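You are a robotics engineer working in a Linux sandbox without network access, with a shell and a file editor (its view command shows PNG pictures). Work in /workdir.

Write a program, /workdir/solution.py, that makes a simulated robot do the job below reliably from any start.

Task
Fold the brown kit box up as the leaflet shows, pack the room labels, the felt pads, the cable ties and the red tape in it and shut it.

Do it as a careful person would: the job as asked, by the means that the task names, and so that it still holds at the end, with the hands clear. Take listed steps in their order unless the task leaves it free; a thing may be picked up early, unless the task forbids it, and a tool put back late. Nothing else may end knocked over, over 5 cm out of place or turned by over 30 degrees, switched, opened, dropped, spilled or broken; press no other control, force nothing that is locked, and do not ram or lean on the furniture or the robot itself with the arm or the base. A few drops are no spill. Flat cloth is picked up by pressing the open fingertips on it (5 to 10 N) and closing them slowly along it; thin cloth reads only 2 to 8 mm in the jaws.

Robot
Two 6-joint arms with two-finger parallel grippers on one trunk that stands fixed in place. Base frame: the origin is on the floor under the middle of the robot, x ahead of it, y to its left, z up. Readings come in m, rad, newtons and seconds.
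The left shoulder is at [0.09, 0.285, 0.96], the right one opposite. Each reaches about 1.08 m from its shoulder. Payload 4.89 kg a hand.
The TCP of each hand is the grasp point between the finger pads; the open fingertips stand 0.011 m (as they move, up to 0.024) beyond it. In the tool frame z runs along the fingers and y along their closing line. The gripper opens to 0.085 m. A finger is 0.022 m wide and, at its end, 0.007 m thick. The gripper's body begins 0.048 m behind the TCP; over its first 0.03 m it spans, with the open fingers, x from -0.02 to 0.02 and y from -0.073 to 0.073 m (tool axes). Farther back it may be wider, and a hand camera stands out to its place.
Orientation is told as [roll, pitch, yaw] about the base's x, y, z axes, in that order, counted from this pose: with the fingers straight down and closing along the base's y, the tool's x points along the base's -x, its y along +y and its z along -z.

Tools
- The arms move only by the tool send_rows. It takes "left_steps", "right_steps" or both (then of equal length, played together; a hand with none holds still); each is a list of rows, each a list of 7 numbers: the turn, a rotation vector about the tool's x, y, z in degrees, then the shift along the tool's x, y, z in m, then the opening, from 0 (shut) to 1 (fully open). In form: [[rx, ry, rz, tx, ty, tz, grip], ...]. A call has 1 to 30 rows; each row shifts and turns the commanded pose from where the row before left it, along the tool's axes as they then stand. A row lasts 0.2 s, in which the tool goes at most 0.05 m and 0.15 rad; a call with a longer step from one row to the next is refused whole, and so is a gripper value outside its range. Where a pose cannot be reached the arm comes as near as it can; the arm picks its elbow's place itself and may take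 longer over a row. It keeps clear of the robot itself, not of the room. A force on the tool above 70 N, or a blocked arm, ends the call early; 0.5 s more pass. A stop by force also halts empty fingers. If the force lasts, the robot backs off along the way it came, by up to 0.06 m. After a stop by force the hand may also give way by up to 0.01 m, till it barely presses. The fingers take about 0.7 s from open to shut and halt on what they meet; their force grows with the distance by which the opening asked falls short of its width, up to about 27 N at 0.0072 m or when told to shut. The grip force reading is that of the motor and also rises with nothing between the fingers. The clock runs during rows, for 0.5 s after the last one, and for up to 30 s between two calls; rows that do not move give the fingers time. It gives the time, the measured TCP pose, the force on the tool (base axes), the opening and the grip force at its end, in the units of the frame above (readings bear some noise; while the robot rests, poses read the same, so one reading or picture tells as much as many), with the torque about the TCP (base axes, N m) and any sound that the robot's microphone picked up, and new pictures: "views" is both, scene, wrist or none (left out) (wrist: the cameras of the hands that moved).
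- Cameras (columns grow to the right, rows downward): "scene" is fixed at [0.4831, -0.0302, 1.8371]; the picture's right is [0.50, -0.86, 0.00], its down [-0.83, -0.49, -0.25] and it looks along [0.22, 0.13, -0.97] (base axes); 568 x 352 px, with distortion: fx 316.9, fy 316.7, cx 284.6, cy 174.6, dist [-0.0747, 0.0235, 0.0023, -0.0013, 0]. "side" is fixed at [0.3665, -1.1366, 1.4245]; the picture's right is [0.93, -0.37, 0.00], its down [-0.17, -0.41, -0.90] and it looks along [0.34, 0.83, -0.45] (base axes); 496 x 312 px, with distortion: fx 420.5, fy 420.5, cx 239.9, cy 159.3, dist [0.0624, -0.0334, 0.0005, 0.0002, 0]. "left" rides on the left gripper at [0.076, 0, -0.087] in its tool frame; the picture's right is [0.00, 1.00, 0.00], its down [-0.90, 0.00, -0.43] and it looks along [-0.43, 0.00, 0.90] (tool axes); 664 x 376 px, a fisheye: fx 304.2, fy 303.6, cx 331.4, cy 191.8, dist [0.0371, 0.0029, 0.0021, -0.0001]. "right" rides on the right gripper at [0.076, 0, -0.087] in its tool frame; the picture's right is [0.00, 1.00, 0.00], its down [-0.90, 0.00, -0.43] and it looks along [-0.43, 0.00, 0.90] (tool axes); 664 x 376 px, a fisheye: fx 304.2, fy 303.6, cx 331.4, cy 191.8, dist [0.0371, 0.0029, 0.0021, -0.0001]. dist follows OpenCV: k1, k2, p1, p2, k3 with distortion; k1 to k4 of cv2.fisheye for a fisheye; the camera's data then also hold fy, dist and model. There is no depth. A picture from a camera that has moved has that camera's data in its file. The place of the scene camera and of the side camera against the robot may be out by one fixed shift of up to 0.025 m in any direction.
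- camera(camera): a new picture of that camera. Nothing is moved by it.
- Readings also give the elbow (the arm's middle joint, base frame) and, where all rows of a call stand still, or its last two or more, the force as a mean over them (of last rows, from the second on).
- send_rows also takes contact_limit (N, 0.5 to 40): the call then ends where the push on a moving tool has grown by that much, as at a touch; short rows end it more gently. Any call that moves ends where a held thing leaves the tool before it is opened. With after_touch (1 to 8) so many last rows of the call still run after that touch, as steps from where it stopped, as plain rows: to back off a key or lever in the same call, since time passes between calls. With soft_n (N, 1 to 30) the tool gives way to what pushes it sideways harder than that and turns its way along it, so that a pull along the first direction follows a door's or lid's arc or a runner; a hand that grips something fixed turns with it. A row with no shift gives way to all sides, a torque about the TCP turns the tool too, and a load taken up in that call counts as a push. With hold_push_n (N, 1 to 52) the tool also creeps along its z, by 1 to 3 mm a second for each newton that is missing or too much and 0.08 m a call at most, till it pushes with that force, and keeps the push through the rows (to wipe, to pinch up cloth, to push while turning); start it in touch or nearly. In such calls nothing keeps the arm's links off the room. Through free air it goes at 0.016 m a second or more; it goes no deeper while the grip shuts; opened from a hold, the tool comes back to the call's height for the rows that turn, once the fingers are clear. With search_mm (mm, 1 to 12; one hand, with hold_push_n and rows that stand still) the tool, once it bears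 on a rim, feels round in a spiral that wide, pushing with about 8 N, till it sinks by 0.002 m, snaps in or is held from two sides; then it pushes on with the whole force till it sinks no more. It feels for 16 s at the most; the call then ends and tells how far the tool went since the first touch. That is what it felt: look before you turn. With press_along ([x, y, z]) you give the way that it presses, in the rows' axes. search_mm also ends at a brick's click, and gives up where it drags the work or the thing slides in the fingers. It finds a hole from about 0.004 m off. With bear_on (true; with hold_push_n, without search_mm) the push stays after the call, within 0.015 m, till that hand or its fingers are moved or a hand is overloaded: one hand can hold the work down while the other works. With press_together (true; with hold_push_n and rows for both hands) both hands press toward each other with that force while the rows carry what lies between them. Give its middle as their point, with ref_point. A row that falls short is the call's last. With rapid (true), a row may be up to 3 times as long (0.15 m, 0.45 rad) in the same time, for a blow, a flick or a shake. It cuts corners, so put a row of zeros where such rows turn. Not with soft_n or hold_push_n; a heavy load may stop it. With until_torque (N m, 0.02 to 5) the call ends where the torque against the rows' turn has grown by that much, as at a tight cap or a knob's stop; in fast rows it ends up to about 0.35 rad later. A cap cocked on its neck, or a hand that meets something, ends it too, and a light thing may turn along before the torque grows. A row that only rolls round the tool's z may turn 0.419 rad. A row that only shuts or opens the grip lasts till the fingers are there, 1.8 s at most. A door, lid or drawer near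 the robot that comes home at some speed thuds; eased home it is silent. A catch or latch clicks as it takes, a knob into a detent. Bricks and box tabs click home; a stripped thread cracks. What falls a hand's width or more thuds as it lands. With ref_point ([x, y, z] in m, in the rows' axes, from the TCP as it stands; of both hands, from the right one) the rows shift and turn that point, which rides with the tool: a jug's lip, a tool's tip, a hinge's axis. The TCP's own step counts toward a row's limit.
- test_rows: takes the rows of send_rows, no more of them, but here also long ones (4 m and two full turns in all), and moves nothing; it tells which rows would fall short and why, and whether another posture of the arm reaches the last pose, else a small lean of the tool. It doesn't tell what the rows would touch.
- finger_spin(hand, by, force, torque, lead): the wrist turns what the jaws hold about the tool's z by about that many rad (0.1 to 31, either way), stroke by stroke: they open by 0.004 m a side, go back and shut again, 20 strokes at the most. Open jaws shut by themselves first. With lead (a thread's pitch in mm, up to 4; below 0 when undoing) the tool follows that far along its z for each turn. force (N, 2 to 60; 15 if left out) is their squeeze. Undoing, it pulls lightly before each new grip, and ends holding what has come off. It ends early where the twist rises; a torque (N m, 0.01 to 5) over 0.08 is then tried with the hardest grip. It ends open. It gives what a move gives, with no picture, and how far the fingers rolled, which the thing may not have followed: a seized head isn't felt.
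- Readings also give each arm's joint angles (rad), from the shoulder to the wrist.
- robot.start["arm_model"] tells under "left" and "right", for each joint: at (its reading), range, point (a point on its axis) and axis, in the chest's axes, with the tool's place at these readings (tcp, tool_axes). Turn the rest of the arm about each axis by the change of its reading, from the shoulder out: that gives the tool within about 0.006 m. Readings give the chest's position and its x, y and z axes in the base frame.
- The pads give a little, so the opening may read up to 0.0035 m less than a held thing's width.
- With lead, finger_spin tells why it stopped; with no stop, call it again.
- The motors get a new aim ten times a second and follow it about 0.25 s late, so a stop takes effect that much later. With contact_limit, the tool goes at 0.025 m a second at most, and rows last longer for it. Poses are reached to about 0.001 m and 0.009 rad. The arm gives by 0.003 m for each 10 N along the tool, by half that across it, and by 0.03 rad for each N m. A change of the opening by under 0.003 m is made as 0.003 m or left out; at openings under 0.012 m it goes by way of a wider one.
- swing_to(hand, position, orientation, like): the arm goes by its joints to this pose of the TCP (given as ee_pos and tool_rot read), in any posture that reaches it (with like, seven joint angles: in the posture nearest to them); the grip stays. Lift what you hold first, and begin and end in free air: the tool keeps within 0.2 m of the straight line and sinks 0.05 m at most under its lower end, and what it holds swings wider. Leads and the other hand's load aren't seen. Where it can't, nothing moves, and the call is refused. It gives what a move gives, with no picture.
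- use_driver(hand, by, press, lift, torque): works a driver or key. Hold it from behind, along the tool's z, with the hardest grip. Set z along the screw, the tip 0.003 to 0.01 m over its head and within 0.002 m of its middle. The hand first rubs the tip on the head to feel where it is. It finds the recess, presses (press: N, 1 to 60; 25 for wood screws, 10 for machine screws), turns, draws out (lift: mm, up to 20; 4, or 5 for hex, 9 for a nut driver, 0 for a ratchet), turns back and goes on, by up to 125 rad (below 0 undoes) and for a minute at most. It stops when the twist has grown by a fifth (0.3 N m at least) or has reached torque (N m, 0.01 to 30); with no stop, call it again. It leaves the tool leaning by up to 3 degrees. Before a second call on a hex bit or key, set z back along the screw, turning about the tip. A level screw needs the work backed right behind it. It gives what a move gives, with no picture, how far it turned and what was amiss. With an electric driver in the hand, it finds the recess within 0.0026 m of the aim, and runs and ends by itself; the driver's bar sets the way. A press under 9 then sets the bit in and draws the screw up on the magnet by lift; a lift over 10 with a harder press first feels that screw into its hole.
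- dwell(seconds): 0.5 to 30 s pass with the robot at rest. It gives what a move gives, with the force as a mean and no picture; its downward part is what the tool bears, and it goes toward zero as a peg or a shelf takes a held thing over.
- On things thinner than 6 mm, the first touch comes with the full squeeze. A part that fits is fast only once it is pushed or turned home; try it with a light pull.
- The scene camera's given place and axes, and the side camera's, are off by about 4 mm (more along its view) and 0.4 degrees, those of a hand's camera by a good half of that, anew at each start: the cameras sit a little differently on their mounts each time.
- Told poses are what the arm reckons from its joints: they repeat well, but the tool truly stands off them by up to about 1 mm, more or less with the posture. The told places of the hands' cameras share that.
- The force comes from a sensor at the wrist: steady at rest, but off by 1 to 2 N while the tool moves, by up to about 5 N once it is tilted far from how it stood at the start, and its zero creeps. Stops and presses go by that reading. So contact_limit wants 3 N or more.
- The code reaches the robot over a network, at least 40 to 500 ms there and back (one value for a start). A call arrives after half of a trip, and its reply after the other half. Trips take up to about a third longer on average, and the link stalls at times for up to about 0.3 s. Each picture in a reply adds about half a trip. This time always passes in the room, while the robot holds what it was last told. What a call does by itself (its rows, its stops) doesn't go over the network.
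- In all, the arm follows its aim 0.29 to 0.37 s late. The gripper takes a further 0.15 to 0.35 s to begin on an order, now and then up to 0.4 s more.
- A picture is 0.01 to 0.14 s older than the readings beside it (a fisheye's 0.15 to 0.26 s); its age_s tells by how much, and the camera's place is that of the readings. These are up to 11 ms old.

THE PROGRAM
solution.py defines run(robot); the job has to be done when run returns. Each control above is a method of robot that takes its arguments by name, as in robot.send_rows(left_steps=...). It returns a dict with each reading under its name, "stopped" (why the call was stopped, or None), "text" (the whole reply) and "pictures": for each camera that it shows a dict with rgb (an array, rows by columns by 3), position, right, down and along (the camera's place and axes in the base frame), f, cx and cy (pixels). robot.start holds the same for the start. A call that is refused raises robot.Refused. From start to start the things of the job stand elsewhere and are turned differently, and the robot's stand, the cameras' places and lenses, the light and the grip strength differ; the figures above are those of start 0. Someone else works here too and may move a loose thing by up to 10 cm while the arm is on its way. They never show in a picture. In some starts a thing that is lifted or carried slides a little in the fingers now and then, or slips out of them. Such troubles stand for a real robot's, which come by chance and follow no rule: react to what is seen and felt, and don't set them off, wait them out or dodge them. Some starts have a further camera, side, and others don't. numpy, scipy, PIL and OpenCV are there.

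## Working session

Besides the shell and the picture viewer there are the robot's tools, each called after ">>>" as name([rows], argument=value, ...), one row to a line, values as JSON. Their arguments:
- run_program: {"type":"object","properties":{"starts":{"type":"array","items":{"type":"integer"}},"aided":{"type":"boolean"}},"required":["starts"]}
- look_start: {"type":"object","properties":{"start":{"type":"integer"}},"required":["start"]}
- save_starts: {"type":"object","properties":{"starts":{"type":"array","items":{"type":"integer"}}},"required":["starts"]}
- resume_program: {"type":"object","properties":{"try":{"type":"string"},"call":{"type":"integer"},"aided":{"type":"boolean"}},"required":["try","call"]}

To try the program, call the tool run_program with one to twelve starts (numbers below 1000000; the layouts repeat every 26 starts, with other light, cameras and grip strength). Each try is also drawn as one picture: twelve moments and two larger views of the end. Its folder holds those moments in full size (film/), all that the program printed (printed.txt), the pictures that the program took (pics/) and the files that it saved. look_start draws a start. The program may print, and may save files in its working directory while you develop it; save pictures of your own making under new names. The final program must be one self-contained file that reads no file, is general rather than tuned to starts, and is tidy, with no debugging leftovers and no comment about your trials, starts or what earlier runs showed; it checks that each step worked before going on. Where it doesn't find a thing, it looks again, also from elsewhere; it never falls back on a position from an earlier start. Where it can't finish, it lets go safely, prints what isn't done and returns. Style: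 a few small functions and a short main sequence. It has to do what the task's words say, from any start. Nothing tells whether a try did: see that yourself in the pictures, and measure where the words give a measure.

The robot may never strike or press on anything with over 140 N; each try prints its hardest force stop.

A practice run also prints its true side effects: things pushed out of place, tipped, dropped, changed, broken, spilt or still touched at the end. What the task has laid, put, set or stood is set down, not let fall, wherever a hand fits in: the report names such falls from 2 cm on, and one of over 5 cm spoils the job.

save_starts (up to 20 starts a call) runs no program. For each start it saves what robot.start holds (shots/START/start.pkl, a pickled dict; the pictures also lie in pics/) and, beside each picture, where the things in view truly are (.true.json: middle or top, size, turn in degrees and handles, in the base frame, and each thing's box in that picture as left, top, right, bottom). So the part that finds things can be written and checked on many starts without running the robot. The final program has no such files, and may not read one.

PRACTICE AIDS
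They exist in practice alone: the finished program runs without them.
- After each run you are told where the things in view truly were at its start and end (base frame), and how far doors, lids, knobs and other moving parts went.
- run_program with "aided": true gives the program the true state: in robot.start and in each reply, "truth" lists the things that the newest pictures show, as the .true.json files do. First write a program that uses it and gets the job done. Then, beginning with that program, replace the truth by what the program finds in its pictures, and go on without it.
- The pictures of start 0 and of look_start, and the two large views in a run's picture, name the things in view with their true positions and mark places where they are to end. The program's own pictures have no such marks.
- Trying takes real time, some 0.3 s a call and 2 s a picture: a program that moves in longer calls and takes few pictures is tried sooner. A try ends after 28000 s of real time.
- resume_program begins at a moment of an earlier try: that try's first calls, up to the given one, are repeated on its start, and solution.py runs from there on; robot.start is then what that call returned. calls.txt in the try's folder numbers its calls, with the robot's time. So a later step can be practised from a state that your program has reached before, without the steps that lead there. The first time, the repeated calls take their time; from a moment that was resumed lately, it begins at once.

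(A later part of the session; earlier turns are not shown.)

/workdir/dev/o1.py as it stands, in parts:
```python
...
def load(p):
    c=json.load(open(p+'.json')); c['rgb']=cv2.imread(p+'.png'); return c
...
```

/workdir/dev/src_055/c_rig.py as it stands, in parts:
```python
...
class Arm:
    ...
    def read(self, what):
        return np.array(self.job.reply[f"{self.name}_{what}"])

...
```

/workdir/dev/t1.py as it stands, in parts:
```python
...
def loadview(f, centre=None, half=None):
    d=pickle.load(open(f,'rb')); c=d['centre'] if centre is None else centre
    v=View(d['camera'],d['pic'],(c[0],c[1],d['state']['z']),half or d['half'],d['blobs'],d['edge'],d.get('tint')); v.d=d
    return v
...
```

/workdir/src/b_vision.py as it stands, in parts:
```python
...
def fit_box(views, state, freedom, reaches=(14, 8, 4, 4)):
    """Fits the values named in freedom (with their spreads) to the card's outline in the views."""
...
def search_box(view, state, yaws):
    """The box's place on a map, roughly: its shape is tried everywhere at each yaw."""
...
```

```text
truly, parts that move: brown kit box right back ear turns from 90 (shut) to 0 (open) degrees: 0 at the start, -27.9 to 146.8 on the way, 89.5 at the end; brown kit box right side turns from 90 (shut) to 0 (open) degrees: 0 at the start, 0 to 146.7 on the way, 89.3 at the end; brown kit box right lid wing turns from 90 (shut) to 0 (open) degrees: 0 at the start, 0 to 152.7 on the way, 90.4 at the end; brown kit box lid flap turns from 90 (shut) to 0 (open) degrees: 0 at the start, -1 to 105.7 on the way, 86.1 at the end; brown kit box lid turns from 90 (shut) to 0 (open) degrees: 0 at the start, -1 to 92.5 on the way, 92.5 at the end; brown kit box back wall turns from 90 (shut) to 0 (open) degrees: -0 at the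 start, -0.2 to 90.4 on the way, 87.7 at the end; brown kit box left lid wing turns from 90 (shut) to 0 (open) degrees: 0 at the start, 0 to 151.8 on the way, 89.9 at the end; brown kit box left back ear turns from 90 (shut) to 0 (open) degrees: 0 at the start, -25.6 to 146.9 on the way, 89.5 at the end
The box is folded, packed and shut.

start 206: the program ran to its end; ended at 844 s after 281 calls; force stops 0; side effects: none; picture: runs/056_start206/film.png
truly, at the start (base frame, m): brown kit box middle [0.464, -0.622, 0.741], turned 123.0 degrees; room labels middle [0.81, -0.403, 0.753], turned -127.0 degrees; brown kit box inside top [0.463, -0.623, 0.743], turned 123.0 degrees; felt pads middle [0.724, -0.402, 0.754], turned -135.0 degrees; cable ties middle [0.652, -0.289, 0.753], turned -128.0 degrees; red tape middle [0.719, -0.313, 0.753], turned -130.0 degrees; brown kit box right side middle [0.396, -0.518, 0.741], turned to 0.0 degrees (shut 90.0, open 0.0); brown kit box right front ear middle [0.49, -0.457, 0.741], turned to -0.0 degrees (shut 90.0, open 0.0); brown kit box front wall middle [0.56, -0.56, 0.741], turned to -0.0 degrees (shut 90.0, open 0.0); brown kit box wall top middle [0.585, -0.543, 0.741], turned to -0.0 degrees (shut 90.0, open 0.0); brown kit box right back ear middle [0.302, -0.58, 0.741], turned to 0.0 degrees (shut 90.0, open 0.0); brown kit box inner wall middle [0.611, -0.526, 0.741], turned to -0.0 degrees (shut 90.0, open 0.0); brown kit box back wall middle [0.368, -0.685, 0.741], turned to -0.0 degrees (shut 90.0, open 0.0); brown kit box left side middle [0.532, -0.726, 0.741], turned to 0.0 degrees (shut 90.0, open 0.0); brown kit box left front ear middle [0.626, -0.664, 0.741], turned to -0.0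 degrees (shut 90.0, open 0.0); brown kit box left back ear middle [0.438, -0.788, 0.741], turned to 0.0 degrees (shut 90.0, open 0.0)
truly, at the end (base frame, m): brown kit box middle [0.528, -0.48, 0.741], turned 135.0 degrees; room labels middle [0.81, -0.403, 0.753], turned -127.0 degrees; brown kit box inside top [0.527, -0.481, 0.743], turned 135.0 degrees; felt pads middle [0.724, -0.402, 0.754], turned -135.0 degrees; cable ties middle [0.652, -0.289, 0.753], turned -128.0 degrees; red tape middle [0.719, -0.313, 0.753], turned -130.0 degrees; brown kit box right lid wing middle [0.356, -0.522, 0.863], turned to 90.8 degrees (shut 90.0, open 0.0); brown kit box lid flap middle [0.387, -0.62, 0.94], turned to 57.2 degrees (shut 90.0, open 0.0); brown kit box lid middle [0.409, -0.599, 0.849], turned to 17.1 degrees (shut 90.0, open 0.0); brown kit box right back ear middle [0.42, -0.492, 0.769], turned to 85.7 degrees (shut 90.0, open 0.0); brown kit box right side middle [0.459, -0.411, 0.769], turned to 89.1 degrees (shut 90.0, open 0.0); brown kit box back wall middle [0.452, -0.555, 0.76], turned to 42.5 degrees (shut 90.0, open 0.0); brown kit box left lid wing middle [0.486, -0.652, 0.863], turned to 90.5 degrees (shut 90.0, open 0.0); brown kit box right front ear middle [0.539, -0.373, 0.769], turned to 89.6 degrees (shut 90.0, open 0.0); brown kit box left back ear middle [0.515, -0.587, 0.769], turned to 86.2 degrees (shut 90.0, open 0.0); brown kit box wall top middle [0.587, -0.42, 0.797], turned to 86.8 degrees (shut 90.0, open 0.0)
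truly, parts that move: brown kit box right side turns from 90 (shut) to 0 (open) degrees: 0 at the start, 0 to 147.3 on the way, 89.1 at the end; brown kit box right front ear turns from 90 (shut) to 0 (open) degrees: -0 at the start, -29.5 to 148 on the way, 89.6 at the end; brown kit box front wall turns from 90 (shut) to 0 (open) degrees: -0 at the start, -0.1 to 90.5 on the way, 89.5 at the end; brown kit box wall top turns from 90 (shut) to 0 (open) degrees: -0 at the start, -1.4 to 89.7 on the way, 86.8 at the end; brown kit box right back ear turns from 90 (shut) to 0 (open) degrees: 0 at the start, -29.4 to 147.3 on the way, 85.7 at the end; brown kit box inner wall turns from 90 (shut) to 0 (open) degrees: -0 at the start, -0 to 127.7 on the way, 92.5 at the end; brown kit box back wall turns from 90 (shut) to 0 (open) degrees: -0 at the start, -0.1 to 84.6 on the way, 42.5 at the end; brown kit box left side turns from 90 (shut) to 0 (open) degrees: 0 at the start, 0 to 146.2 on the way, 89.6 at the end
pack felt pads: stopped in row 11 (right hand): the arm was blocked (arm near the robot's body); the commanded pose is now the measured one
pack felt pads: the right hand can't reach
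pack felt pads: the right hand can't reach
pack felt pads: the right hand can't reach
Not done: pack felt pads, and the steps after it.

start 207: the program ran to its end; ended at 948 s after 323 calls; force stops 0; side effects: none; picture: runs/056_start207/film.png
truly, at the start (base frame, m): brown kit box middle [0.808, -0.068, 0.741], turned 154.0 degrees; room labels middle [0.781, 0.25, 0.753], turned -166.0 degrees; brown kit box inside top [0.808, -0.069, 0.743], turned 154.0 degrees; felt pads middle [0.714, 0.305, 0.754], turned -174.0 degrees; cable ties middle [0.729, 0.439, 0.753], turned -167.0 degrees; red tape middle [0.766, 0.378, 0.753], turned -169.0 degrees; goods tray middle [0.738, 0.339, 0.746], turned -169.0 degrees; brown kit box right back ear middle [0.648, -0.116, 0.741], turned to 0.0 degrees (shut 90.0, open 0.0); brown kit box right lid wing middle [0.608, -0.223, 0.741], turned to 0.0 degrees (shut 90.0, open 0.0); brown kit box right side middle [0.696, -0.014, 0.741], turned to 0.0 degrees (shut 90.0, open 0.0); brown kit box back wall middle [0.759, -0.171, 0.741], turned to -0.0 degrees (shut 90.0, open 0.0); brown kit box lid middle [0.712, -0.269, 0.741], turned to 0.0 degrees (shut 90.0, open 0.0); brown kit box right front ear middle [0.745, 0.087, 0.741], turned to -0.0 degrees (shut 90.0, open 0.0); brown kit box lid flap middle [0.667, -0.363, 0.741], turned to 0.0 degrees (shut 90.0, open 0.0)
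truly, at the end (base frame, m): brown kit box middle [0.711, -0.043, 0.741], turned 180.0 degrees; room labels middle [0.671, -0.072, 0.752], turned -180.0 degrees; brown kit box inside top [0.711, -0.045, 0.743], turned 180.0 degrees; felt pads middle [0.75, -0.071, 0.753], turned 180.0 degrees; cable ties middle [0.673, -0.014, 0.752], turned 180.0 degrees; red tape middle [0.746, -0.01, 0.752], turned 55.0 degrees; brown kit box right lid wing middle [0.619, -0.047, 0.775], turned to 90.5 degrees (shut 90.0, open 0.0); brown kit box wall top middle [0.711, 0.04, 0.797], turned to 89.4 degrees (shut 90.0, open 0.0); brown kit box lid middle [0.711, -0.05, 0.796], turned to 92.5 degrees (shut 90.0, open 0.0); brown kit box right side middle [0.614, -0.043, 0.769], turned to 89.3 degrees (shut 90.0, open 0.0); brown kit box right front ear middle [0.643, 0.04, 0.769], turned to 89.6 degrees (shut 90.0, open 0.0); brown kit box lid flap middle [0.711, 0.032, 0.773], turned to 86.1 degrees (shut 90.0, open 0.0); brown kit box inner wall middle [0.711, 0.037, 0.769], turned to 91.0 degrees (shut 90.0, open 0.0); brown kit box front wall middle [0.711, 0.044, 0.769], turned to 89.5 degrees (shut 90.0, open 0.0); brown kit box right back ear middle [0.643, -0.127, 0.769], turned to 89.5 degrees (shut 90.0, open 0.0); brown kit box back wall middle [0.71, -0.131, 0.769], turned to 87.7 degrees (shut 90.0, open 0.0)
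truly, parts that move: brown kit box right back ear turns from 90 (shut) to 0 (open) degrees: 0 at the start, -27.9 to 147.5 on the way, 89.5 at the end; brown kit box right lid wing turns from 90 (shut) to 0 (open) degrees: 0 at the start, 0 to 152.8 on the way, 90.5 at the end; brown kit box right side turns from 90 (shut) to 0 (open) degrees: 0 at the start, 0 to 146.8 on the way, 89.3 at the end; brown kit box back wall turns from 90 (shut) to 0 (open) degrees: -0 at the start, -0.2 to 90.5 on the way, 87.7 at the end; brown kit box lid turns from 90 (shut) to 0 (open) degrees: 0 at the start, -1 to 92.5 on the way, 92.5 at the end; brown kit box right front ear turns from 90 (shut) to 0 (open) degrees: -0 at the start, -27.9 to 146.9 on the way, 89.6 at the end; brown kit box lid flap turns from 90 (shut) to 0 (open) degrees: 0 at the start, -1.5 to 108.2 on the way, 86.1 at the end; brown kit box left lid wing turns from 90 (shut) to 0 (open) degrees: 0 at the start, 0 to 151 on the way, 89.6 at the end
pack cable ties: stopped in row 5 (left hand): the arm was blocked; the commanded pose is now the measured one
The left hand is not clear: stopped in row 3 (left hand): the arm was blocked; the commanded pose is now the measured one
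pack cable ties: stopped in row 5 (left hand): the arm was blocked (forearm on something outside); the commanded pose is now the measured one
The box is folded, packed and shut.

start 208: the program ran to its end; ended at 962 s after 294 calls; force stops 0; side effects: none; picture: runs/056_start208/film.png
truly, at the start (base frame, m): brown kit box middle [0.773, -0.065, 0.741], turned 152.0 degrees; room labels middle [0.895, 0.31, 0.753], turned -87.0 degrees; brown kit box inside top [0.772, -0.066, 0.743], turned 152.0 degrees; felt pads middle [0.828, 0.255, 0.754], turned -95.0 degrees; cable ties middle [0.7, 0.295, 0.753], turned -88.0 degrees; red tape middle [0.767, 0.32, 0.753], turned -90.0 degrees; brown kit box right back ear middle [0.61, -0.105, 0.741], turned to 0.0 degrees (shut 90.0, open 0.0); brown kit box right lid wing middle [0.565, -0.21, 0.741], turned to 0.0 degrees (shut 90.0, open 0.0); brown kit box right side middle [0.663, -0.006, 0.741], turned to 0.0 degrees (shut 90.0, open 0.0); brown kit box back wall middle [0.718, -0.165, 0.741], turned to -0.0 degrees (shut 90.0, open 0.0); brown kit box lid middle [0.666, -0.261, 0.741], turned to -0.0 degrees (shut 90.0, open 0.0); goods tray middle [0.8, 0.285, 0.746], turned -90.0 degrees; brown kit box lid flap middle [0.617, -0.353, 0.741], turned to 0.0 degrees (shut 90.0, open 0.0); brown kit box right front ear middle [0.717, 0.093, 0.741], turned to -0.0 degrees (shut 90.0, open 0.0); brown kit box left back ear middle [0.828, -0.223, 0.741], turned to 0.0 degrees (shut 90.0, open 0.0); brown kit box left lid wing middle [0.764, -0.318, 0.741], turned to 0.0 degrees (shut 90.0, open 0.0)
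truly, at the end (base frame, m): brown kit box middle [0.711, -0.043, 0.741], turned 180.0 degrees; room labels middle [0.674, -0.072, 0.752], turned 0.0 degrees; brown kit box inside top [0.711, -0.045, 0.743], turned 180.0 degrees; felt pads middle [0.75, -0.07, 0.753], turned 0.0 degrees; cable ties middle [0.674, -0.014, 0.752], turned 0.0 degrees; red tape middle [0.746, -0.009, 0.752], turned -137.0 degrees; brown kit box right lid wing middle [0.619, -0.046, 0.775], turned to 90.8 degrees (shut 90.0, open 0.0); brown kit box wall top middle [0.712, 0.04, 0.797], turned to 89.1 degrees (shut 90.0, open 0.0); brown kit box right side middle [0.614, -0.043, 0.769], turned to 89.3 degrees (shut 90.0, open 0.0); brown kit box lid middle [0.711, -0.05, 0.796], turned to 92.5 degrees (shut 90.0, open 0.0); brown kit box right front ear middle [0.644, 0.04, 0.769], turned to 89.6 degrees (shut 90.0, open 0.0); brown kit box lid flap middle [0.712, 0.032, 0.773], turned to 86.1 degrees (shut 90.0, open 0.0); brown kit box inner wall middle [0.712, 0.037, 0.77], turned to 91.4 degrees (shut 90.0, open 0.0); brown kit box front wall middle [0.712, 0.043, 0.769], turned to 89.5 degrees (shut 90.0, open 0.0); brown kit box right back ear middle [0.643, -0.126, 0.769], turned to 89.5 degrees (shut 90.0, open 0.0); brown kit box back wall middle [0.711, -0.131, 0.769], turned to 87.7 degrees (shut 90.0, open 0.0)
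truly, parts that move: brown kit box right back ear turns from 90 (shut) to 0 (open) degrees: 0 at the start, -27.9 to 147.8 on the way, 89.5 at the end; brown kit box right lid wing turns from 90 (shut) to 0 (open) degrees: 0 at the start, 0 to 153.1 on the way, 90.8 at the end; brown kit box right side turns from 90 (shut) to 0 (open) degrees: 0 at the start, 0 to 146.7 on the way, 89.3 at the end; brown kit box back wall turns from 90 (shut) to 0 (open) degrees: -0 at the start, -0.4 to 90.5 on the way, 87.7 at the end; brown kit box lid turns from 90 (shut) to 0 (open) degrees: -0 at the start, -1 to 92.5 on the way, 92.5 at the end; brown kit box lid flap turns from 90 (shut) to 0 (open) degrees: 0 at the start, -0.5 to 110 on the way, 86.1 at the end; brown kit box right front ear turns from 90 (shut) to 0 (open) degrees: -0 at the start, -27.9 to 147.2 on the way, 89.6 at the end; brown kit box left back ear turns from 90 (shut) to 0 (open) degrees: 0 at the start, -23.5 to 147.2 on the way, 89.5 at the end
The box is folded, packed and shut.

start 209: the program ran to its end; ended at 882 s after 293 calls; force stops 0; side effects: none; picture: runs/056_start209/film.png
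truly, at the start (base frame, m): brown kit box middle [0.831, 0.005, 0.741], turned 179.0 degrees; room labels middle [0.89, 0.394, 0.753], turned -89.0 degrees; brown kit box inside top [0.831, 0.004, 0.743], turned 179.0 degrees; felt pads middle [0.821, 0.341, 0.754], turned -97.0 degrees; cable ties middle [0.694, 0.386, 0.753], turned -90.0 degrees; red tape middle [0.762, 0.408, 0.753], turned -92.0 degrees; brown kit box right side middle [0.707, 0.007, 0.741], turned to 0.0 degrees (shut 90.0, open 0.0); brown kit box right back ear middle [0.706, -0.106, 0.741], turned to 0.0 degrees (shut 90.0, open 0.0); brown kit box right front ear middle [0.708, 0.119, 0.741], turned to -0.0 degrees (shut 90.0, open 0.0); brown kit box right lid wing middle [0.715, -0.22, 0.741], turned to 0.0 degrees (shut 90.0, open 0.0); goods tray middle [0.794, 0.372, 0.746], turned -92.0 degrees; brown kit box back wall middle [0.83, -0.109, 0.741], turned to -0.0 degrees (shut 90.0, open 0.0)
truly, at the end (base frame, m): brown kit box middle [0.709, -0.043, 0.741], turned 179.0 degrees; room labels middle [0.671, -0.071, 0.752], turned -1.0 degrees; brown kit box inside top [0.709, -0.045, 0.743], turned 179.0 degrees; felt pads middle [0.748, -0.071, 0.753], turned 179.0 degrees; cable ties middle [0.671, -0.014, 0.752], turned 0.0 degrees; red tape middle [0.745, -0.01, 0.752], turned 152.0 degrees; brown kit box right lid wing middle [0.617, -0.046, 0.775], turned to 90.5 degrees (shut 90.0, open 0.0); brown kit box wall top middle [0.71, 0.04, 0.797], turned to 88.8 degrees (shut 90.0, open 0.0); brown kit box lid middle [0.709, -0.05, 0.796], turned to 92.4 degrees (shut 90.0, open 0.0); brown kit box right side middle [0.612, -0.042, 0.769], turned to 89.3 degrees (shut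 90.0, open 0.0); brown kit box right front ear middle [0.642, 0.041, 0.769], turned to 89.6 degrees (shut 90.0, open 0.0); brown kit box lid flap middle [0.71, 0.032, 0.773], turned to 86.1 degrees (shut 90.0, open 0.0); brown kit box inner wall middle [0.71, 0.037, 0.77], turned to 91.7 degrees (shut 90.0, open 0.0); brown kit box front wall middle [0.71, 0.044, 0.769], turned to 89.5 degrees (shut 90.0, open 0.0); brown kit box right back ear middle [0.64, -0.126, 0.769], turned to 89.5 degrees (shut 90.0, open 0.0); brown kit box back wall middle [0.708, -0.131, 0.769], turned to 87.7 degrees (shut 90.0, open 0.0)
truly, parts that move: brown kit box right side turns from 90 (shut) to 0 (open) degrees: 0 at the start, 0 to 145.3 on the way, 89.3 at the end; brown kit box right back ear turns from 90 (shut) to 0 (open) degrees: 0 at the start, -25 to 146.3 on the way, 89.5 at the end; brown kit box right front ear turns from 90 (shut) to 0 (open) degrees: -0 at the start, -25.1 to 147.3 on the way, 89.6 at the end; brown kit box right lid wing turns from 90 (shut) to 0 (open) degrees: 0 at the start, 0 to 152.8 on the way, 90.5 at the end; brown kit box back wall turns from 90 (shut) to 0 (open) degrees: -0 at the start, -0 to 90.4 on the way, 87.7 at the end; brown kit box inner wall turns from 90 (shut) to 0 (open) degrees: -0 at the start, -0 to 124.6 on the way, 91.7 at the end; brown kit box wall top turns from 90 (shut) to 0 (open) degrees: -0 at the start, -0.3 to 91.5 on the way, 88.8 at the end; brown kit box lid flap turns from 90 (shut) to 0 (open) degrees: 0 at the start, -1.2 to 106.6 on the way, 86.1 at the end
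The box is folded, packed and shut.

start 210: the program ran to its end; ended at 860 s after 299 calls; force stops 0; side effects: none; picture: runs/056_start210/film.png
truly, at the start (base frame, m): brown kit box middle [0.763, -0.087, 0.741], turned 165.0 degrees; room labels middle [0.864, 0.357, 0.753], turned -81.0 degrees; brown kit box inside top [0.762, -0.089, 0.743], turned 165.0 degrees; felt pads middle [0.803, 0.295, 0.754], turned -89.0 degrees; cable ties middle [0.672, 0.322, 0.753], turned -82.0 degrees; red tape middle [0.736, 0.353, 0.753], turned -84.0 degrees; goods tray middle [0.772, 0.322, 0.746], turned -84.0 degrees; brown kit box right back ear middle [0.613, -0.163, 0.741], turned to 0.0 degrees (shut 90.0, open 0.0); brown kit box right lid wing middle [0.593, -0.276, 0.741], turned to 0.0 degrees (shut 90.0, open 0.0); brown kit box right side middle [0.643, -0.054, 0.741], turned to 0.0 degrees (shut 90.0, open 0.0); brown kit box back wall middle [0.732, -0.197, 0.741], turned to -0.0 degrees (shut 90.0, open 0.0); brown kit box lid middle [0.703, -0.302, 0.741], turned to 0.0 degrees (shut 90.0, open 0.0); brown kit box right front ear middle [0.673, 0.054, 0.741], turned to -0.0 degrees (shut 90.0, open 0.0); brown kit box inner wall middle [0.809, 0.082, 0.741], turned to -0.0 degrees (shut 90.0, open 0.0); brown kit box lid flap middle [0.675, -0.403, 0.741], turned to 0.0 degrees (shut 90.0, open 0.0); brown kit box front wall middle [0.793, 0.023, 0.741], turned to -0.0 degrees (shut 90.0, open 0.0)
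truly, at the end (base frame, m): brown kit box middle [0.703, -0.043, 0.741], turned 179.0 degrees; room labels middle [0.661, -0.071, 0.752], turned -1.0 degrees; brown kit box inside top [0.703, -0.044, 0.743], turned 179.0 degrees; felt pads middle [0.74, -0.071, 0.753], turned -1.0 degrees; cable ties middle [0.665, -0.014, 0.752], turned -1.0 degrees; red tape middle [0.738, -0.012, 0.752], turned -137.0 degrees; brown kit box right lid wing middle [0.611, -0.045, 0.775], turned to 90.6 degrees (shut 90.0, open 0.0); brown kit box wall top middle [0.704, 0.041, 0.797], turned to 89.3 degrees (shut 90.0, open 0.0); brown kit box right side middle [0.606, -0.041, 0.769], turned to 89.3 degrees (shut 90.0, open 0.0); brown kit box lid middle [0.703, -0.05, 0.796], turned to 92.5 degrees (shut 90.0, open 0.0); brown kit box right front ear middle [0.637, 0.042, 0.769], turned to 89.6 degrees (shut 90.0, open 0.0); brown kit box lid flap middle [0.704, 0.033, 0.773], turned to 86.1 degrees (shut 90.0, open 0.0); brown kit box inner wall middle [0.704, 0.038, 0.77], turned to 91.2 degrees (shut 90.0, open 0.0); brown kit box front wall middle [0.704, 0.044, 0.769], turned to 89.5 degrees (shut 90.0, open 0.0); brown kit box right back ear middle [0.634, -0.125, 0.769], turned to 89.5 degrees (shut 90.0, open 0.0); brown kit box back wall middle [0.701, -0.13, 0.769], turned to 87.7 degrees (shut 90.0, open 0.0)
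truly, parts that move: brown kit box right back ear turns from 90 (shut) to 0 (open) degrees: 0 at the start, -27.9 to 147.8 on the way, 89.5 at the end; brown kit box right lid wing turns from 90 (shut) to 0 (open) degrees: 0 at the start, 0 to 153 on the way, 90.6 at the end; brown kit box right side turns from 90 (shut) to 0 (open) degrees: 0 at the start, 0 to 146.8 on the way, 89.3 at the end; brown kit box back wall turns from 90 (shut) to 0 (open) degrees: -0 at the start, -0 to 90.4 on the way, 87.7 at the end; brown kit box lid turns from 90 (shut) to 0 (open) degrees: 0 at the start, -1.2 to 92.5 on the way, 92.5 at the end; brown kit box right front ear turns from 90 (shut) to 0 (open) degrees: -0 at the start, -27.9 to 148.2 on the way, 89.6 at the end; brown kit box inner wall turns from 90 (shut) to 0 (open) degrees: -0 at the start, -0 to 123.6 on the way, 91.2 at the end; brown kit box lid flap turns from 90 (shut) to 0 (open) degrees: 0 at the start, -1 to 103.9 on the way, 86.1 at the end
The box is folded, packed and shut.

start 211: the program ran to its end; ended at 1024 s after 361 calls; force stops 0; side effects: none; picture: runs/056_start211/film.png
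truly, at the start (base frame, m): brown kit box middle [0.459, -0.62, 0.741], turned 159.0 degrees; room labels middle [0.696, -0.392, 0.753], turned 145.0 degrees; brown kit box inside top [0.459, -0.622, 0.743], turned 159.0 degrees; felt pads middle [0.694, -0.305, 0.754], turned 137.0 degrees; cable ties middle [0.804, -0.229, 0.753], turned 144.0 degrees; red tape middle [0.782, -0.297, 0.753], turned 142.0 degrees; brown kit box right side middle [0.343, -0.576, 0.741], turned to 0.0 degrees (shut 90.0, open 0.0); brown kit box right front ear middle [0.384, -0.471, 0.741], turned to -0.0 degrees (shut 90.0, open 0.0); brown kit box front wall middle [0.5, -0.513, 0.741], turned to -0.0 degrees (shut 90.0, open 0.0); brown kit box wall top middle [0.511, -0.485, 0.741], turned to -0.0 degrees (shut 90.0, open 0.0); brown kit box right back ear middle [0.303, -0.681, 0.741], turned to 0.0 degrees (shut 90.0, open 0.0); brown kit box inner wall middle [0.522, -0.456, 0.741], turned to -0.0 degrees (shut 90.0, open 0.0); brown kit box back wall middle [0.419, -0.727, 0.741], turned to -0.0 degrees (shut 90.0, open 0.0); brown kit box left side middle [0.575, -0.664, 0.741], turned to 0.0 degrees (shut 90.0, open 0.0); brown kit box left front ear middle [0.615, -0.559, 0.741], turned to -0.0 degrees (shut 90.0, open 0.0); brown kit box left back ear middle [0.535, -0.77, 0.741], turned to 0.0 degrees (shut 90.0, open 0.0)
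truly, at the end (base frame, m): brown kit box middle [0.527, -0.479, 0.741], turned 136.0 degrees; room labels middle [0.478, -0.473, 0.752], turned 136.0 degrees; brown kit box inside top [0.525, -0.48, 0.743], turned 136.0 degrees; felt pads middle [0.537, -0.527, 0.753], turned 136.0 degrees; cable ties middle [0.519, -0.432, 0.752], turned 135.0 degrees; red tape middle [0.575, -0.479, 0.752], turned -91.0 degrees; brown kit box right lid wing middle [0.458, -0.418, 0.774], turned to 90.2 degrees (shut 90.0, open 0.0); brown kit box wall top middle [0.585, -0.42, 0.797], turned to 88.2 degrees (shut 90.0, open 0.0); brown kit box right side middle [0.457, -0.412, 0.769], turned to 89.4 degrees (shut 90.0, open 0.0); brown kit box lid middle [0.522, -0.484, 0.796], turned to 92.8 degrees (shut 90.0, open 0.0); brown kit box right front ear middle [0.537, -0.373, 0.769], turned to 89.6 degrees (shut 90.0, open 0.0); brown kit box lid flap middle [0.58, -0.425, 0.772], turned to 85.8 degrees (shut 90.0, open 0.0); brown kit box inner wall middle [0.583, -0.422, 0.77], turned to 92.2 degrees (shut 90.0, open 0.0); brown kit box front wall middle [0.587, -0.417, 0.769], turned to 89.5 degrees (shut 90.0, open 0.0); brown kit box right back ear middle [0.42, -0.492, 0.769], turned to 89.5 degrees (shut 90.0, open 0.0); brown kit box back wall middle [0.465, -0.542, 0.769], turned to 87.7 degrees (shut 90.0, open 0.0)
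truly, parts that move: brown kit box right side turns from 90 (shut) to 0 (open) degrees: 0 at the start, 0 to 146.8 on the way, 89.4 at the end; brown kit box right front ear turns from 90 (shut) to 0 (open) degrees: -0 at the start, -27.9 to 148.9 on the way, 89.6 at the end; brown kit box front wall turns from 90 (shut) to 0 (open) degrees: -0 at the start, -0.1 to 90.5 on the way, 89.5 at the end; brown kit box wall top turns from 90 (shut) to 0 (open) degrees: -0 at the start, -1.3 to 89.8 on the way, 88.2 at the end; brown kit box right back ear turns from 90 (shut) to 0 (open) degrees: 0 at the start, -27.9 to 147.7 on the way, 89.5 at the end; brown kit box inner wall turns from 90 (shut) to 0 (open) degrees: -0 at the start, -0 to 125.2 on the way, 92.2 at the end; brown kit box back wall turns from 90 (shut) to 0 (open) degrees: -0 at the start, -0.3 to 90.5 on the way, 87.7 at the end; brown kit box left side turns from 90 (shut) to 0 (open) degrees: 0 at the start, 0 to 146.8 on the way, 89.6 at the end
The box is folded, packed and shut.
```

```bash
cd /workdir; cp -r src dev/src_056; ls runs/056_start204; cat runs/056_start204/printed.txt | tail -20; cat runs/056_start204/log.txt runs/056_start204/calls.txt; dev/sm 056 | cut -c1-200
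```

```text
calls.txt
film
film.png
log.txt
moves.txt
pics
printed.txt
solution.py
v001.pkl
c0 t0 survey
1 0.1 s camera
2 4.6 s send_rows
3 8.1 s send_rows
4 8.2 s camera
== runs/056_start200 308 882.3 s camera
   c210 t619 fold_flap | v28 r  err [0.8 2.7 0.4] FLAP=51/58 RBE=90/84 LBE=90/85
== runs/056_start201 301 940.0 s camera
   c197 t627 fold_wing right | v28 r  err [-2.1  4.2  0.4] FLAP=39/52 RW=93/91 RBE=90/84 LBE=90/84
   c204 t662 fold_flap | v29 r  err [-2.   4.   0.6] FLAP=48/59 RBE=90/84 LBE=90/84
== runs/056_start202 296 962.5 s camera
   c199 t676 fold_flap | v28 r  err [-0.7  2.6  0. ] FLAP=50/58 RBE=90/84 LBE=90/84
== runs/056_start203 301 850.9 s camera
   c179 t516 fold_wing left | v25 r  err [2.9 0.5 0. ] RBE=90/85 LBE=90/84
   c179 t516 fold_wing left | v26 r  err [ 2.6  3.5 -0.2] FLAP=43/52 RBE=90/85 LW=92/90 LBE=90/84
   c188 t550 fold_wing right | v27 r  err [ 3.9  1.2 -1.8] FLAP=45/52 RW=100/91 RBE=90/85 LBE=90/84
   c195 t583 fold_flap | v28 r  err [ 3.2  3.1 -0.7] FLAP=49/57 RBE=90/85 LBE=90/84
   c236 t701 pack room labels | TROUBLE c241 Trouble('the room labels is not between the fingers')
== runs/056_start204 4 8.2 s camera
== runs/056_start205 295 849.4 s camera
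== runs/056_start206 281 844.4 s send_rows
   c82 t279 fold_ear right front | v17 l  err [ 0.4 -3.   0.3] RFE=-2/-14 LFE=-4/-13
   c275 t832 pack felt pads | !! c276 stopped in row 11 (right hand): the arm was blocked (arm nea
   c275 t832 pack felt pads | !! reach c276 clock: 836.2 | left_ee_pos: [0.3446, 0.0106, 0.9996] | left_tool_rot: [0.003, -0.005, -0.955] | left_force: [-0.1, 0
   c275 t832 pack felt pads | TROUBLE c276 Trouble("stopped in row 11 (right hand): the arm was blocked (arm near the robot's body); the commanded pose is now t
   c278 t840 pack felt pads | !! reach c279 clock: 841.9 | left_ee_pos: [0.345, 0.0097, 0.9994] | left_tool_rot: [0.003, -0.005, -0.955] | left_force: [0.1, -0.
   c278 t840 pack felt pads | TROUBLE c279 Trouble("the right hand can't reach")
   c279 t842 pack felt pads | !! reach c280 clock: 843.2 | left_ee_pos: [0.345, 0.0098, 0.9994] | left_tool_rot: [0.003, -0.005, -0.955] | left_force: [0.1, -0.
   c279 t842 pack felt pads | TROUBLE c280 Trouble("the right hand can't reach")
   c280 t843 pack felt pads | !! reach c281 clock: 844.4 | left_ee_pos: [0.345, 0.0097, 0.9994] | left_tool_rot: [0.003, -0.005, -0.955] | left_force: [0.1, -0.
   c280 t843 pack felt pads | TROUBLE c281 Trouble("the right hand can't reach")
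== runs/056_start207 323 948.2 s camera
   c197 t587 fold_wing left | v26 r  err [0.4 3.9 0.4] FLAP=42/52 LW=91/90
   c206 t624 fold_wing right | v27 r  err [ 1.7  3.6 -1.3] FLAP=43/52 RW=100/91
   c213 t657 fold_flap | v28 r  err [ 1.7  4.7 -0.2] FLAP=50/59
   c266 t809 pack cable ties | !! c269 stopped in row 5 (left hand): the arm was blocked; the comma
   c266 t809 pack cable ties | TROUBLE c269 Trouble('stopped in row 5 (left hand): the arm was blocked; the commanded pose is now the measured one')
   c266 t809 pack cable ties | !! c271 stopped in row 3 (left hand): the arm was blocked; the comma
   c271 t820 pack cable ties | !! c274 stopped in row 5 (left hand): the arm was blocked (forearm o
   c271 t820 pack cable ties | TROUBLE c274 Trouble('stopped in row 5 (left hand): the arm was blocked (forearm on something outside); the commanded pose is now 
== runs/056_start208 294 961.6 s camera
   c181 t598 fold_wing left | v26 r  err [-0.7  5.5  0.1] FLAP=38/52 RBE=90/85 LW=93/91
   c190 t636 fold_wing right | v27 r  err [ 0.4  5.5 -0.7] FLAP=39/52 RW=100/91 RBE=90/85
   c197 t671 fold_flap | v28 r  err [-1.   5.8  0.6] FLAP=49/60 RBE=90/85
== runs/056_start209 293 881.9 s camera
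   c178 t541 fold_wing left | v25 r  err [-2.9 -0.5  0.6] RBE=90/84 LBE=90/84
   c178 t541 fold_wing left | v26 r  err [-2.2  2.6  0.4] FLAP=42/52 RBE=90/84 LW=93/91 LBE=90/84
   c194 t610 fold_flap | v28 r  err [-2.   2.8  0.7] FLAP=49/58 RBE=90/84 LBE=90/84
   c200 t625 open_lid | v29 r  err [-2.6 -0.7  0.6] BW=-2/2 RBE=90/84 LBE=90/84
== runs/056_start210 299 860.4 s camera
   c20 t60 fold_side right | v9 r  err [-2.2 -2.6 -0.4]
   c44 t135 fold_side left | v15 r  err [-0.7 -3.   0.1] RFE=-1/-13 RBE=-0/-13 LS=87/86 LFE=-1/-9 LBE=-3/-9
   c68 t211 fold_ear right back | v16 r  err [-1.5 -3.1 -0.1] RFE=-2/-13 RBE=90/85 LBE=-3/-9
   c78 t246 fold_ear left back | v17 r  err [-1.3 -2.6 -0. ] RFE=-2/-13 LBE=90/83
   c160 t479 raise_back_wall | v25 r  err [-1.6 -2.7  0.2] RBE=90/85 LBE=90/83
== runs/056_start211 361 1023.6 s camera
   c247 t716 fold_flap | v34 r  err [-1.3  2.7 -0.4] FLAP=49/57
```

```bash
cd /workdir && ls -la runs/056_start204 runs/056_start204/pics; cat runs/056_start204/moves.txt; free -m; ulimit -a | grep -i 'mem\|stack'; cat /sys/fs/cgroup/memory.max /sys/fs/cgroup/memory.peak /sys/fs/cgroup/memory.events 2>/dev/null; cat > dev/t47.py <<'E'
exec(open('dev/t1.py').read())
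import resource
r=lambda:resource.getrusage(resource.RUSAGE_SELF).ru_maxrss//1024
print('base',r())
t=time.process_time(); v=loadview('runs/056_start204/v001.pkl'); print('view',r(),time.process_time()-t)
st={**v.d['state'],'x':650.0,'y':-100.0}
sc,st=search_box(v,st,range(0,360,5)); print('search',r(),sc,time.process_time()-t)
st=fit_box([v],st,{"x":20,"y":20,"yaw":5})[0]; print('fit',r(),time.process_time()-t)
v2=loadview('runs/056_start204/v001.pkl'); print('view2',r())
E
python3 dev/t47.py
```

```text
runs/056_start204:
total 1764
drwxr-xr-x   4 agent agent    4096 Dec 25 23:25 .
drwxr-xr-x 119 agent agent    4096 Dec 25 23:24 ..
-rw-r--r--   1 agent agent      66 Jan  1  1970 calls.txt
drwxr-xr-x   2 agent agent    4096 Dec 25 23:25 film
-rw-r--r--   1 agent agent 1104445 Jan  1  1970 film.png
-rw-r--r--   1 agent agent      13 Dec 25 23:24 log.txt
-rw-r--r--   1 agent agent     204 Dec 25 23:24 moves.txt
drwxr-xr-x   2 agent agent    4096 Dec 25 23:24 pics
-rw-r--r--   1 agent agent       0 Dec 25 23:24 printed.txt
-rw-r--r--   1 agent agent   65278 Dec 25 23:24 solution.py
-rw-r--r--   1 agent agent  604466 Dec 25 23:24 v001.pkl

runs/056_start204/pics:
total 1668
drwxr-xr-x 2 agent agent   4096 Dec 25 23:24 .
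drwxr-xr-x 4 agent agent   4096 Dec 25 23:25 ..
-rw-r--r-- 1 agent agent    273 Jan  1  1970 000_left.json
-rw-r--r-- 1 agent agent 275602 Jan  1  1970 000_left.png
-rw-r--r-- 1 agent agent    269 Jan  1  1970 000_right.json
-rw-r--r-- 1 agent agent 298054 Jan  1  1970 000_right.png
-rw-r--r-- 1 agent agent    278 Jan  1  1970 000_scene.json
-rw-r--r-- 1 agent agent 284915 Jan  1  1970 000_scene.png
-rw-r--r-- 1 agent agent    278 Jan  1  1970 000_side.json
-rw-r--r-- 1 agent agent 237477 Jan  1  1970 000_side.png
-rw-r--r-- 1 agent agent    278 Jan  1  1970 001_scene.json
-rw-r--r-- 1 agent agent 285052 Jan  1  1970 001_scene.png
-rw-r--r-- 1 agent agent    278 Jan  1  1970 005_scene.json
-rw-r--r-- 1 agent agent 283766 Jan  1  1970 005_scene.png
c2 t5 l park:647<survey:681 e [ 0  0 -1] F [0.  0.  0.6] w0.0 g33  K0 [0.796, -0.082, 0.741] 164.0 0 
c3 t8 r park:647<survey:681 e [0 0 0] F [-0.1 -0.2  0.7] w0.0 g34  K0 [0.796, -0.082, 0.741] 164.0 0 
               total        used        free      shared  buff/cache   available
Mem:            3984         334        3564          13         319        3650
Swap:              0           0           0
max locked memory           (kbytes, -l) 8192
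max memory size             (kbytes, -m) unlimited
stack size                  (kbytes, -s) 8192
virtual memory              (kbytes, -v) unlimited
base 91
view 418 1.017545272
search 418 1.617822527885437 1.533561775
fit 418 1.6172323790000003
view2 522
```

```bash
cd /workdir && dev/mv 056_start206 268 282 XX | cut -c1-140; grep -m1 'reach c276' runs/056_start206/log.txt | cut -c1-1400; echo;  dev/mv 056_start207 264 284 XX | cut -c1-140; sed -n '/pack cable/,/check_goods/p' runs/056_start207/log.txt | cut -c1-150
```

```text
c268 t807 r open_lid:1067 e [0 0 2] F [-1.8 -0.5 -2. ] w0.0 g21 K2 528,-48,742 135.0 0
c270 t819 r open_lid:1069 e [0 0 0] F [-1.3 1. -1.9] w0.0 g25 K2 528,-48,742 135.0 0
c271 t821 l release_front_wall:1044 e [0 0 0] F [1.2 -1.1 -1.5] w28.4 g0 K2 528,-48,741 135.0 0
c272 t823 l release_front_wall:1045 e [0 0 0] F [1.3 -1.7 -2.1] w28.4 g0 K2 528,-48,741 135.0 0
c273 t827 l park:647 e [-2 0 -1] F [0.9 -0.6 -0.5] w0.0 g22 K2 528,-48,741 135.0 0
c274 t832 r look:636 e [1 -1 1] F [-0.1 -0.2 0.5] w0.0 g25 K2 528,-48,741 135.0 0
c276 t836 r hover:1205 e [0 0 0] F [0.2 0.9 0.9] w69.2 g0 K2 528,-48,741 135.0 0
c277 t838 r let_go:1287 e [2 -1 0] F [0.5 0.2 0.3] w79.2 g0 K2 528,-48,741 135.0 0
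c278 t840 r let_go:1288 e [1 -1 1] F [0.5 -0.2 -0.2] w79.2 g0 K2 528,-48,741 135.0 0
c279 t842 r hover:1205 e [0 0 0] F [0.9 -0.3 0.2] w69.2 g0 K2 528,-48,741 135.0 0
c280 t843 r hover:1205 e [0 0 0] F [0.6 -0.2 0.4] w69.2 g0 K2 528,-48,741 135.0 0
c281 t844 r hover:1205 e [0 0 0] F [0.6 0. 0.3] w69.2 g0 K2 528,-48,741 135.0 0
   !! reach c276 clock: 836.2 | left_ee_pos: [0.3446, 0.0106, 0.9996] | left_tool_rot: [0.003, -0.005, -0.955] | left_force: [-0.1, 0.4, -0.7] | left_moment: [0.0, 0.0, 0.03] | left_gripper_width: 0.0 | left_finger_force: 22.2 | left_joint angles: [0.693, 0.037, 0.0, 1.909, 1.951, 1.573, -0.262] | left_elbow: [0.068, 0.4052, 1.3851] | right_ee_pos: [0.3052, -0.437, 0.921] | right_tool_rot: [-0.037, 0.079, -1.913] | right_force: [0.2, 0.9, 0.9] | right_moment: [-0.1, 0.03, -0.01] | right_gripper_width: 0.0692 | right_finger_force: 0.1 | right_joint angles: [-0.719, -0.651, 0.0, 2.56, 1.845, 1.511, 1.19] | right_elbow: [-0.129, -0.245, 1.2979] | right hand out of reach, approached as far as the arm can: row 11 (row 11: the arm would meet the robot's body; short by 0.038 m and 0.122 rad) | right joints allow a turn about the tool's z of: [1.745, -4.189] | chest position: [-0.0004, 0.001, 0.9599] | chest axes: [[1.0, -0.0002, 0.0003], [0.0002, 1.0 [0.693, 0.037, 0.0, 1.909, 1.951, 1.573, -0.262] [-0.719, -0.651, 0.0, 2.56, 1.845, 1.511, 1.19] [0.3446, 0.0106, 0.9996] [0.3052, -0.437, 0.921]

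c264 t807 l carry_good:1240 e [0 0 1] F [0.1 -0.3 0.2] w54.0 g0 K2 71,-044,741 180.0 0
c265 t809 l hover:1205 e [0 0 0] F [0.3 -0.5 -0.3] w68.9 g0 K2 71,-044,741 180.0 0
c267 t815 l hover:1205 e [-1 -2 0] F [0.3 -0.7 0.5] w54.0 g0 K2 71,-044,741 180.0 0
c269 t817 l carry_good:1230 e [0 0 0] F [0.2 -0.1 0.5] w50.7 g0 K2 71,-044,741 180.0 0
c270 t819 l let_go:1287 e [0 0 0] F [-0.1 -0.2 0.3] w61.3 g0 K2 71,-044,741 180.0 0
c271 t820 l let_go:1288 e [0 0 0] F [0.2 -0.2 0.5] w60.8 g0 K2 71,-044,741 180.0 0
c272 t823 l hover:1205 e [-1 -1 -1] F [0.3 -0.5 0. ] w54.0 g0 K2 71,-044,741 180.0 0
c274 t826 l carry_good:1230 e [0 0 0] F [0. 0.3 0. ] w50.7 g0 K2 71,-044,741 180.0 0
c275 t827 l let_go:1287 e [0 0 0] F [0.1 0.4 0.2] w61.3 g0 K2 71,-044,741 180.0 0
c276 t830 l let_go:1288 e [0 0 0] F [0. -0.1 0.2] w61.3 g0 K2 71,-044,741 180.0 0
c277 t832 l hover:1205 e [0 0 0] F [0.3 -0.6 0.9] w54.0 g0 K2 71,-044,741 180.0 0
c279 t835 l carry_good:1230 e [0 -1 0] F [0.5 -0.3 0.7] w50.7 g0 K2 71,-044,741 180.0 0
c280 t838 l carry_good:1231 e [0 0 -1] F [-0.4 -0.1 0.6] w50.7 g0 K2 71,-044,741 180.0 0
c281 t841 l carry_good:1233 e [0 0 -1] F [-0.1 -0.1 0.8] w29.7 g26 K2 71,-044,741 180.0 0
c282 t846 l carry_good:1237 e [2 -1 0] F [0.3 -0.2 0.6] w29.7 g26 K2 71,-044,741 180.0 0
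c283 t848 l carry_good:1238 e [1 0 0] F [0.1 -0.2 2.2] w29.7 g26 K2 71,-044,741 180.0 0
c284 t851 l carry_good:1240 e [0 0 -1] F [0.2 -0.4 0.2] w39.5 g0 K2 71,-044,741 180.0 0
c266 t809 pack cable ties
  v38 cable ties (80, 30, 18) fit 0.95 box [ -16.1 -483. ] [-0.3 -0.1] -0.4180561955450912 0
   !! c269 stopped in row 5 (left hand): the arm was blocked; the comma
  TROUBLE c269 Trouble('stopped in row 5 (left hand): the arm was blocked; the commanded pose is now the measured one')
   !! c271 stopped in row 3 (left hand): the arm was blocked; the comma
c271 t820 pack cable ties
  v39 cable ties (80, 30, 18) fit 0.96 box [ -15.9 -483.2] [-0.5  0.1] -0.3687712716537135 0
   !! c274 stopped in row 5 (left hand): the arm was blocked (forearm o
  TROUBLE c274 Trouble('stopped in row 5 (left hand): the arm was blocked (forearm on something outside); the commanded pose is now the measured one')
c276 t830 pack cable ties
  v40 cable ties (80, 30, 18) fit 0.96 box [ -16.5 -483.1] [ 0. -0.] -0.16924108268358395 0
  v41 cable ties (80, 30, 18) fit 0.89 box [ 38.4 -27.7] [-1.2 -0.1] -0.3241538727829152 0
c286 t853 check_goods
```

```bash
cd /workdir && python3 - <<'E'
import pickle,glob,numpy as np
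np.set_printoptions(precision=0,suppress=True)
d=pickle.load(open(sorted(glob.glob('runs/056_start206/job*.pkl'))[0],'rb'))
for k,g in d['goods'].items(): print(k,g and (g['place'],round(g['fit'],2),g['size']))
import cv2
d=pickle.load(open('runs/056_start207/v038.pkl','rb')); a=d['pic']['rgb'][...,::-1]
b=cv2.imread('runs/056_start207/pics/000_scene.png'); b=cv2.resize(b,(607,376))
print(d['pic']['position'], glob.glob('runs/056_start207/film/*'))
f=cv2.imread(sorted(glob.glob('runs/056_start207/film/*'))[10]); f=cv2.resize(f,(664,int(664*f.shape[0]/f.shape[1])))
top=np.hstack([a,b]); bot=np.zeros((f.shape[0],top.shape[1],3),np.uint8); bot[:,:664]=f
cv2.imwrite('view/a.png',np.vstack([top,bot]))
E
```

```text
felt pads (array([ -67., -421.,    0.]), np.float64(0.81), (55, 45, 20))
red tape (array([ 718., -312.,    0.]), np.float64(0.98), (54, 54, 19))
room labels (array([ 809., -403.,    0.]), np.float64(0.95), (70, 45, 18))
cable ties (array([ 650., -288.,    0.]), np.float64(0.95), (80, 30, 18))
[1. 0. 1.] ['runs/056_start207/film/10_823s.png', 'runs/056_start207/film/03_106s.png', 'runs/056_start207/film/06_290s.png', 'runs/056_start207/film/02_65s.png', 'runs/056_start207/film/04_159s.png', 'runs/056_start207/film/08_565s.png', 'runs/056_start207/film/09_702s.png', 'runs/056_start207/film/00_0s.png', 'runs/056_start207/film/07_404s.png', 'runs/056_start207/film/01_27s.png', 'runs/056_start207/film/05_225s.png', 'runs/056_start207/film/11_948s.png']
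```

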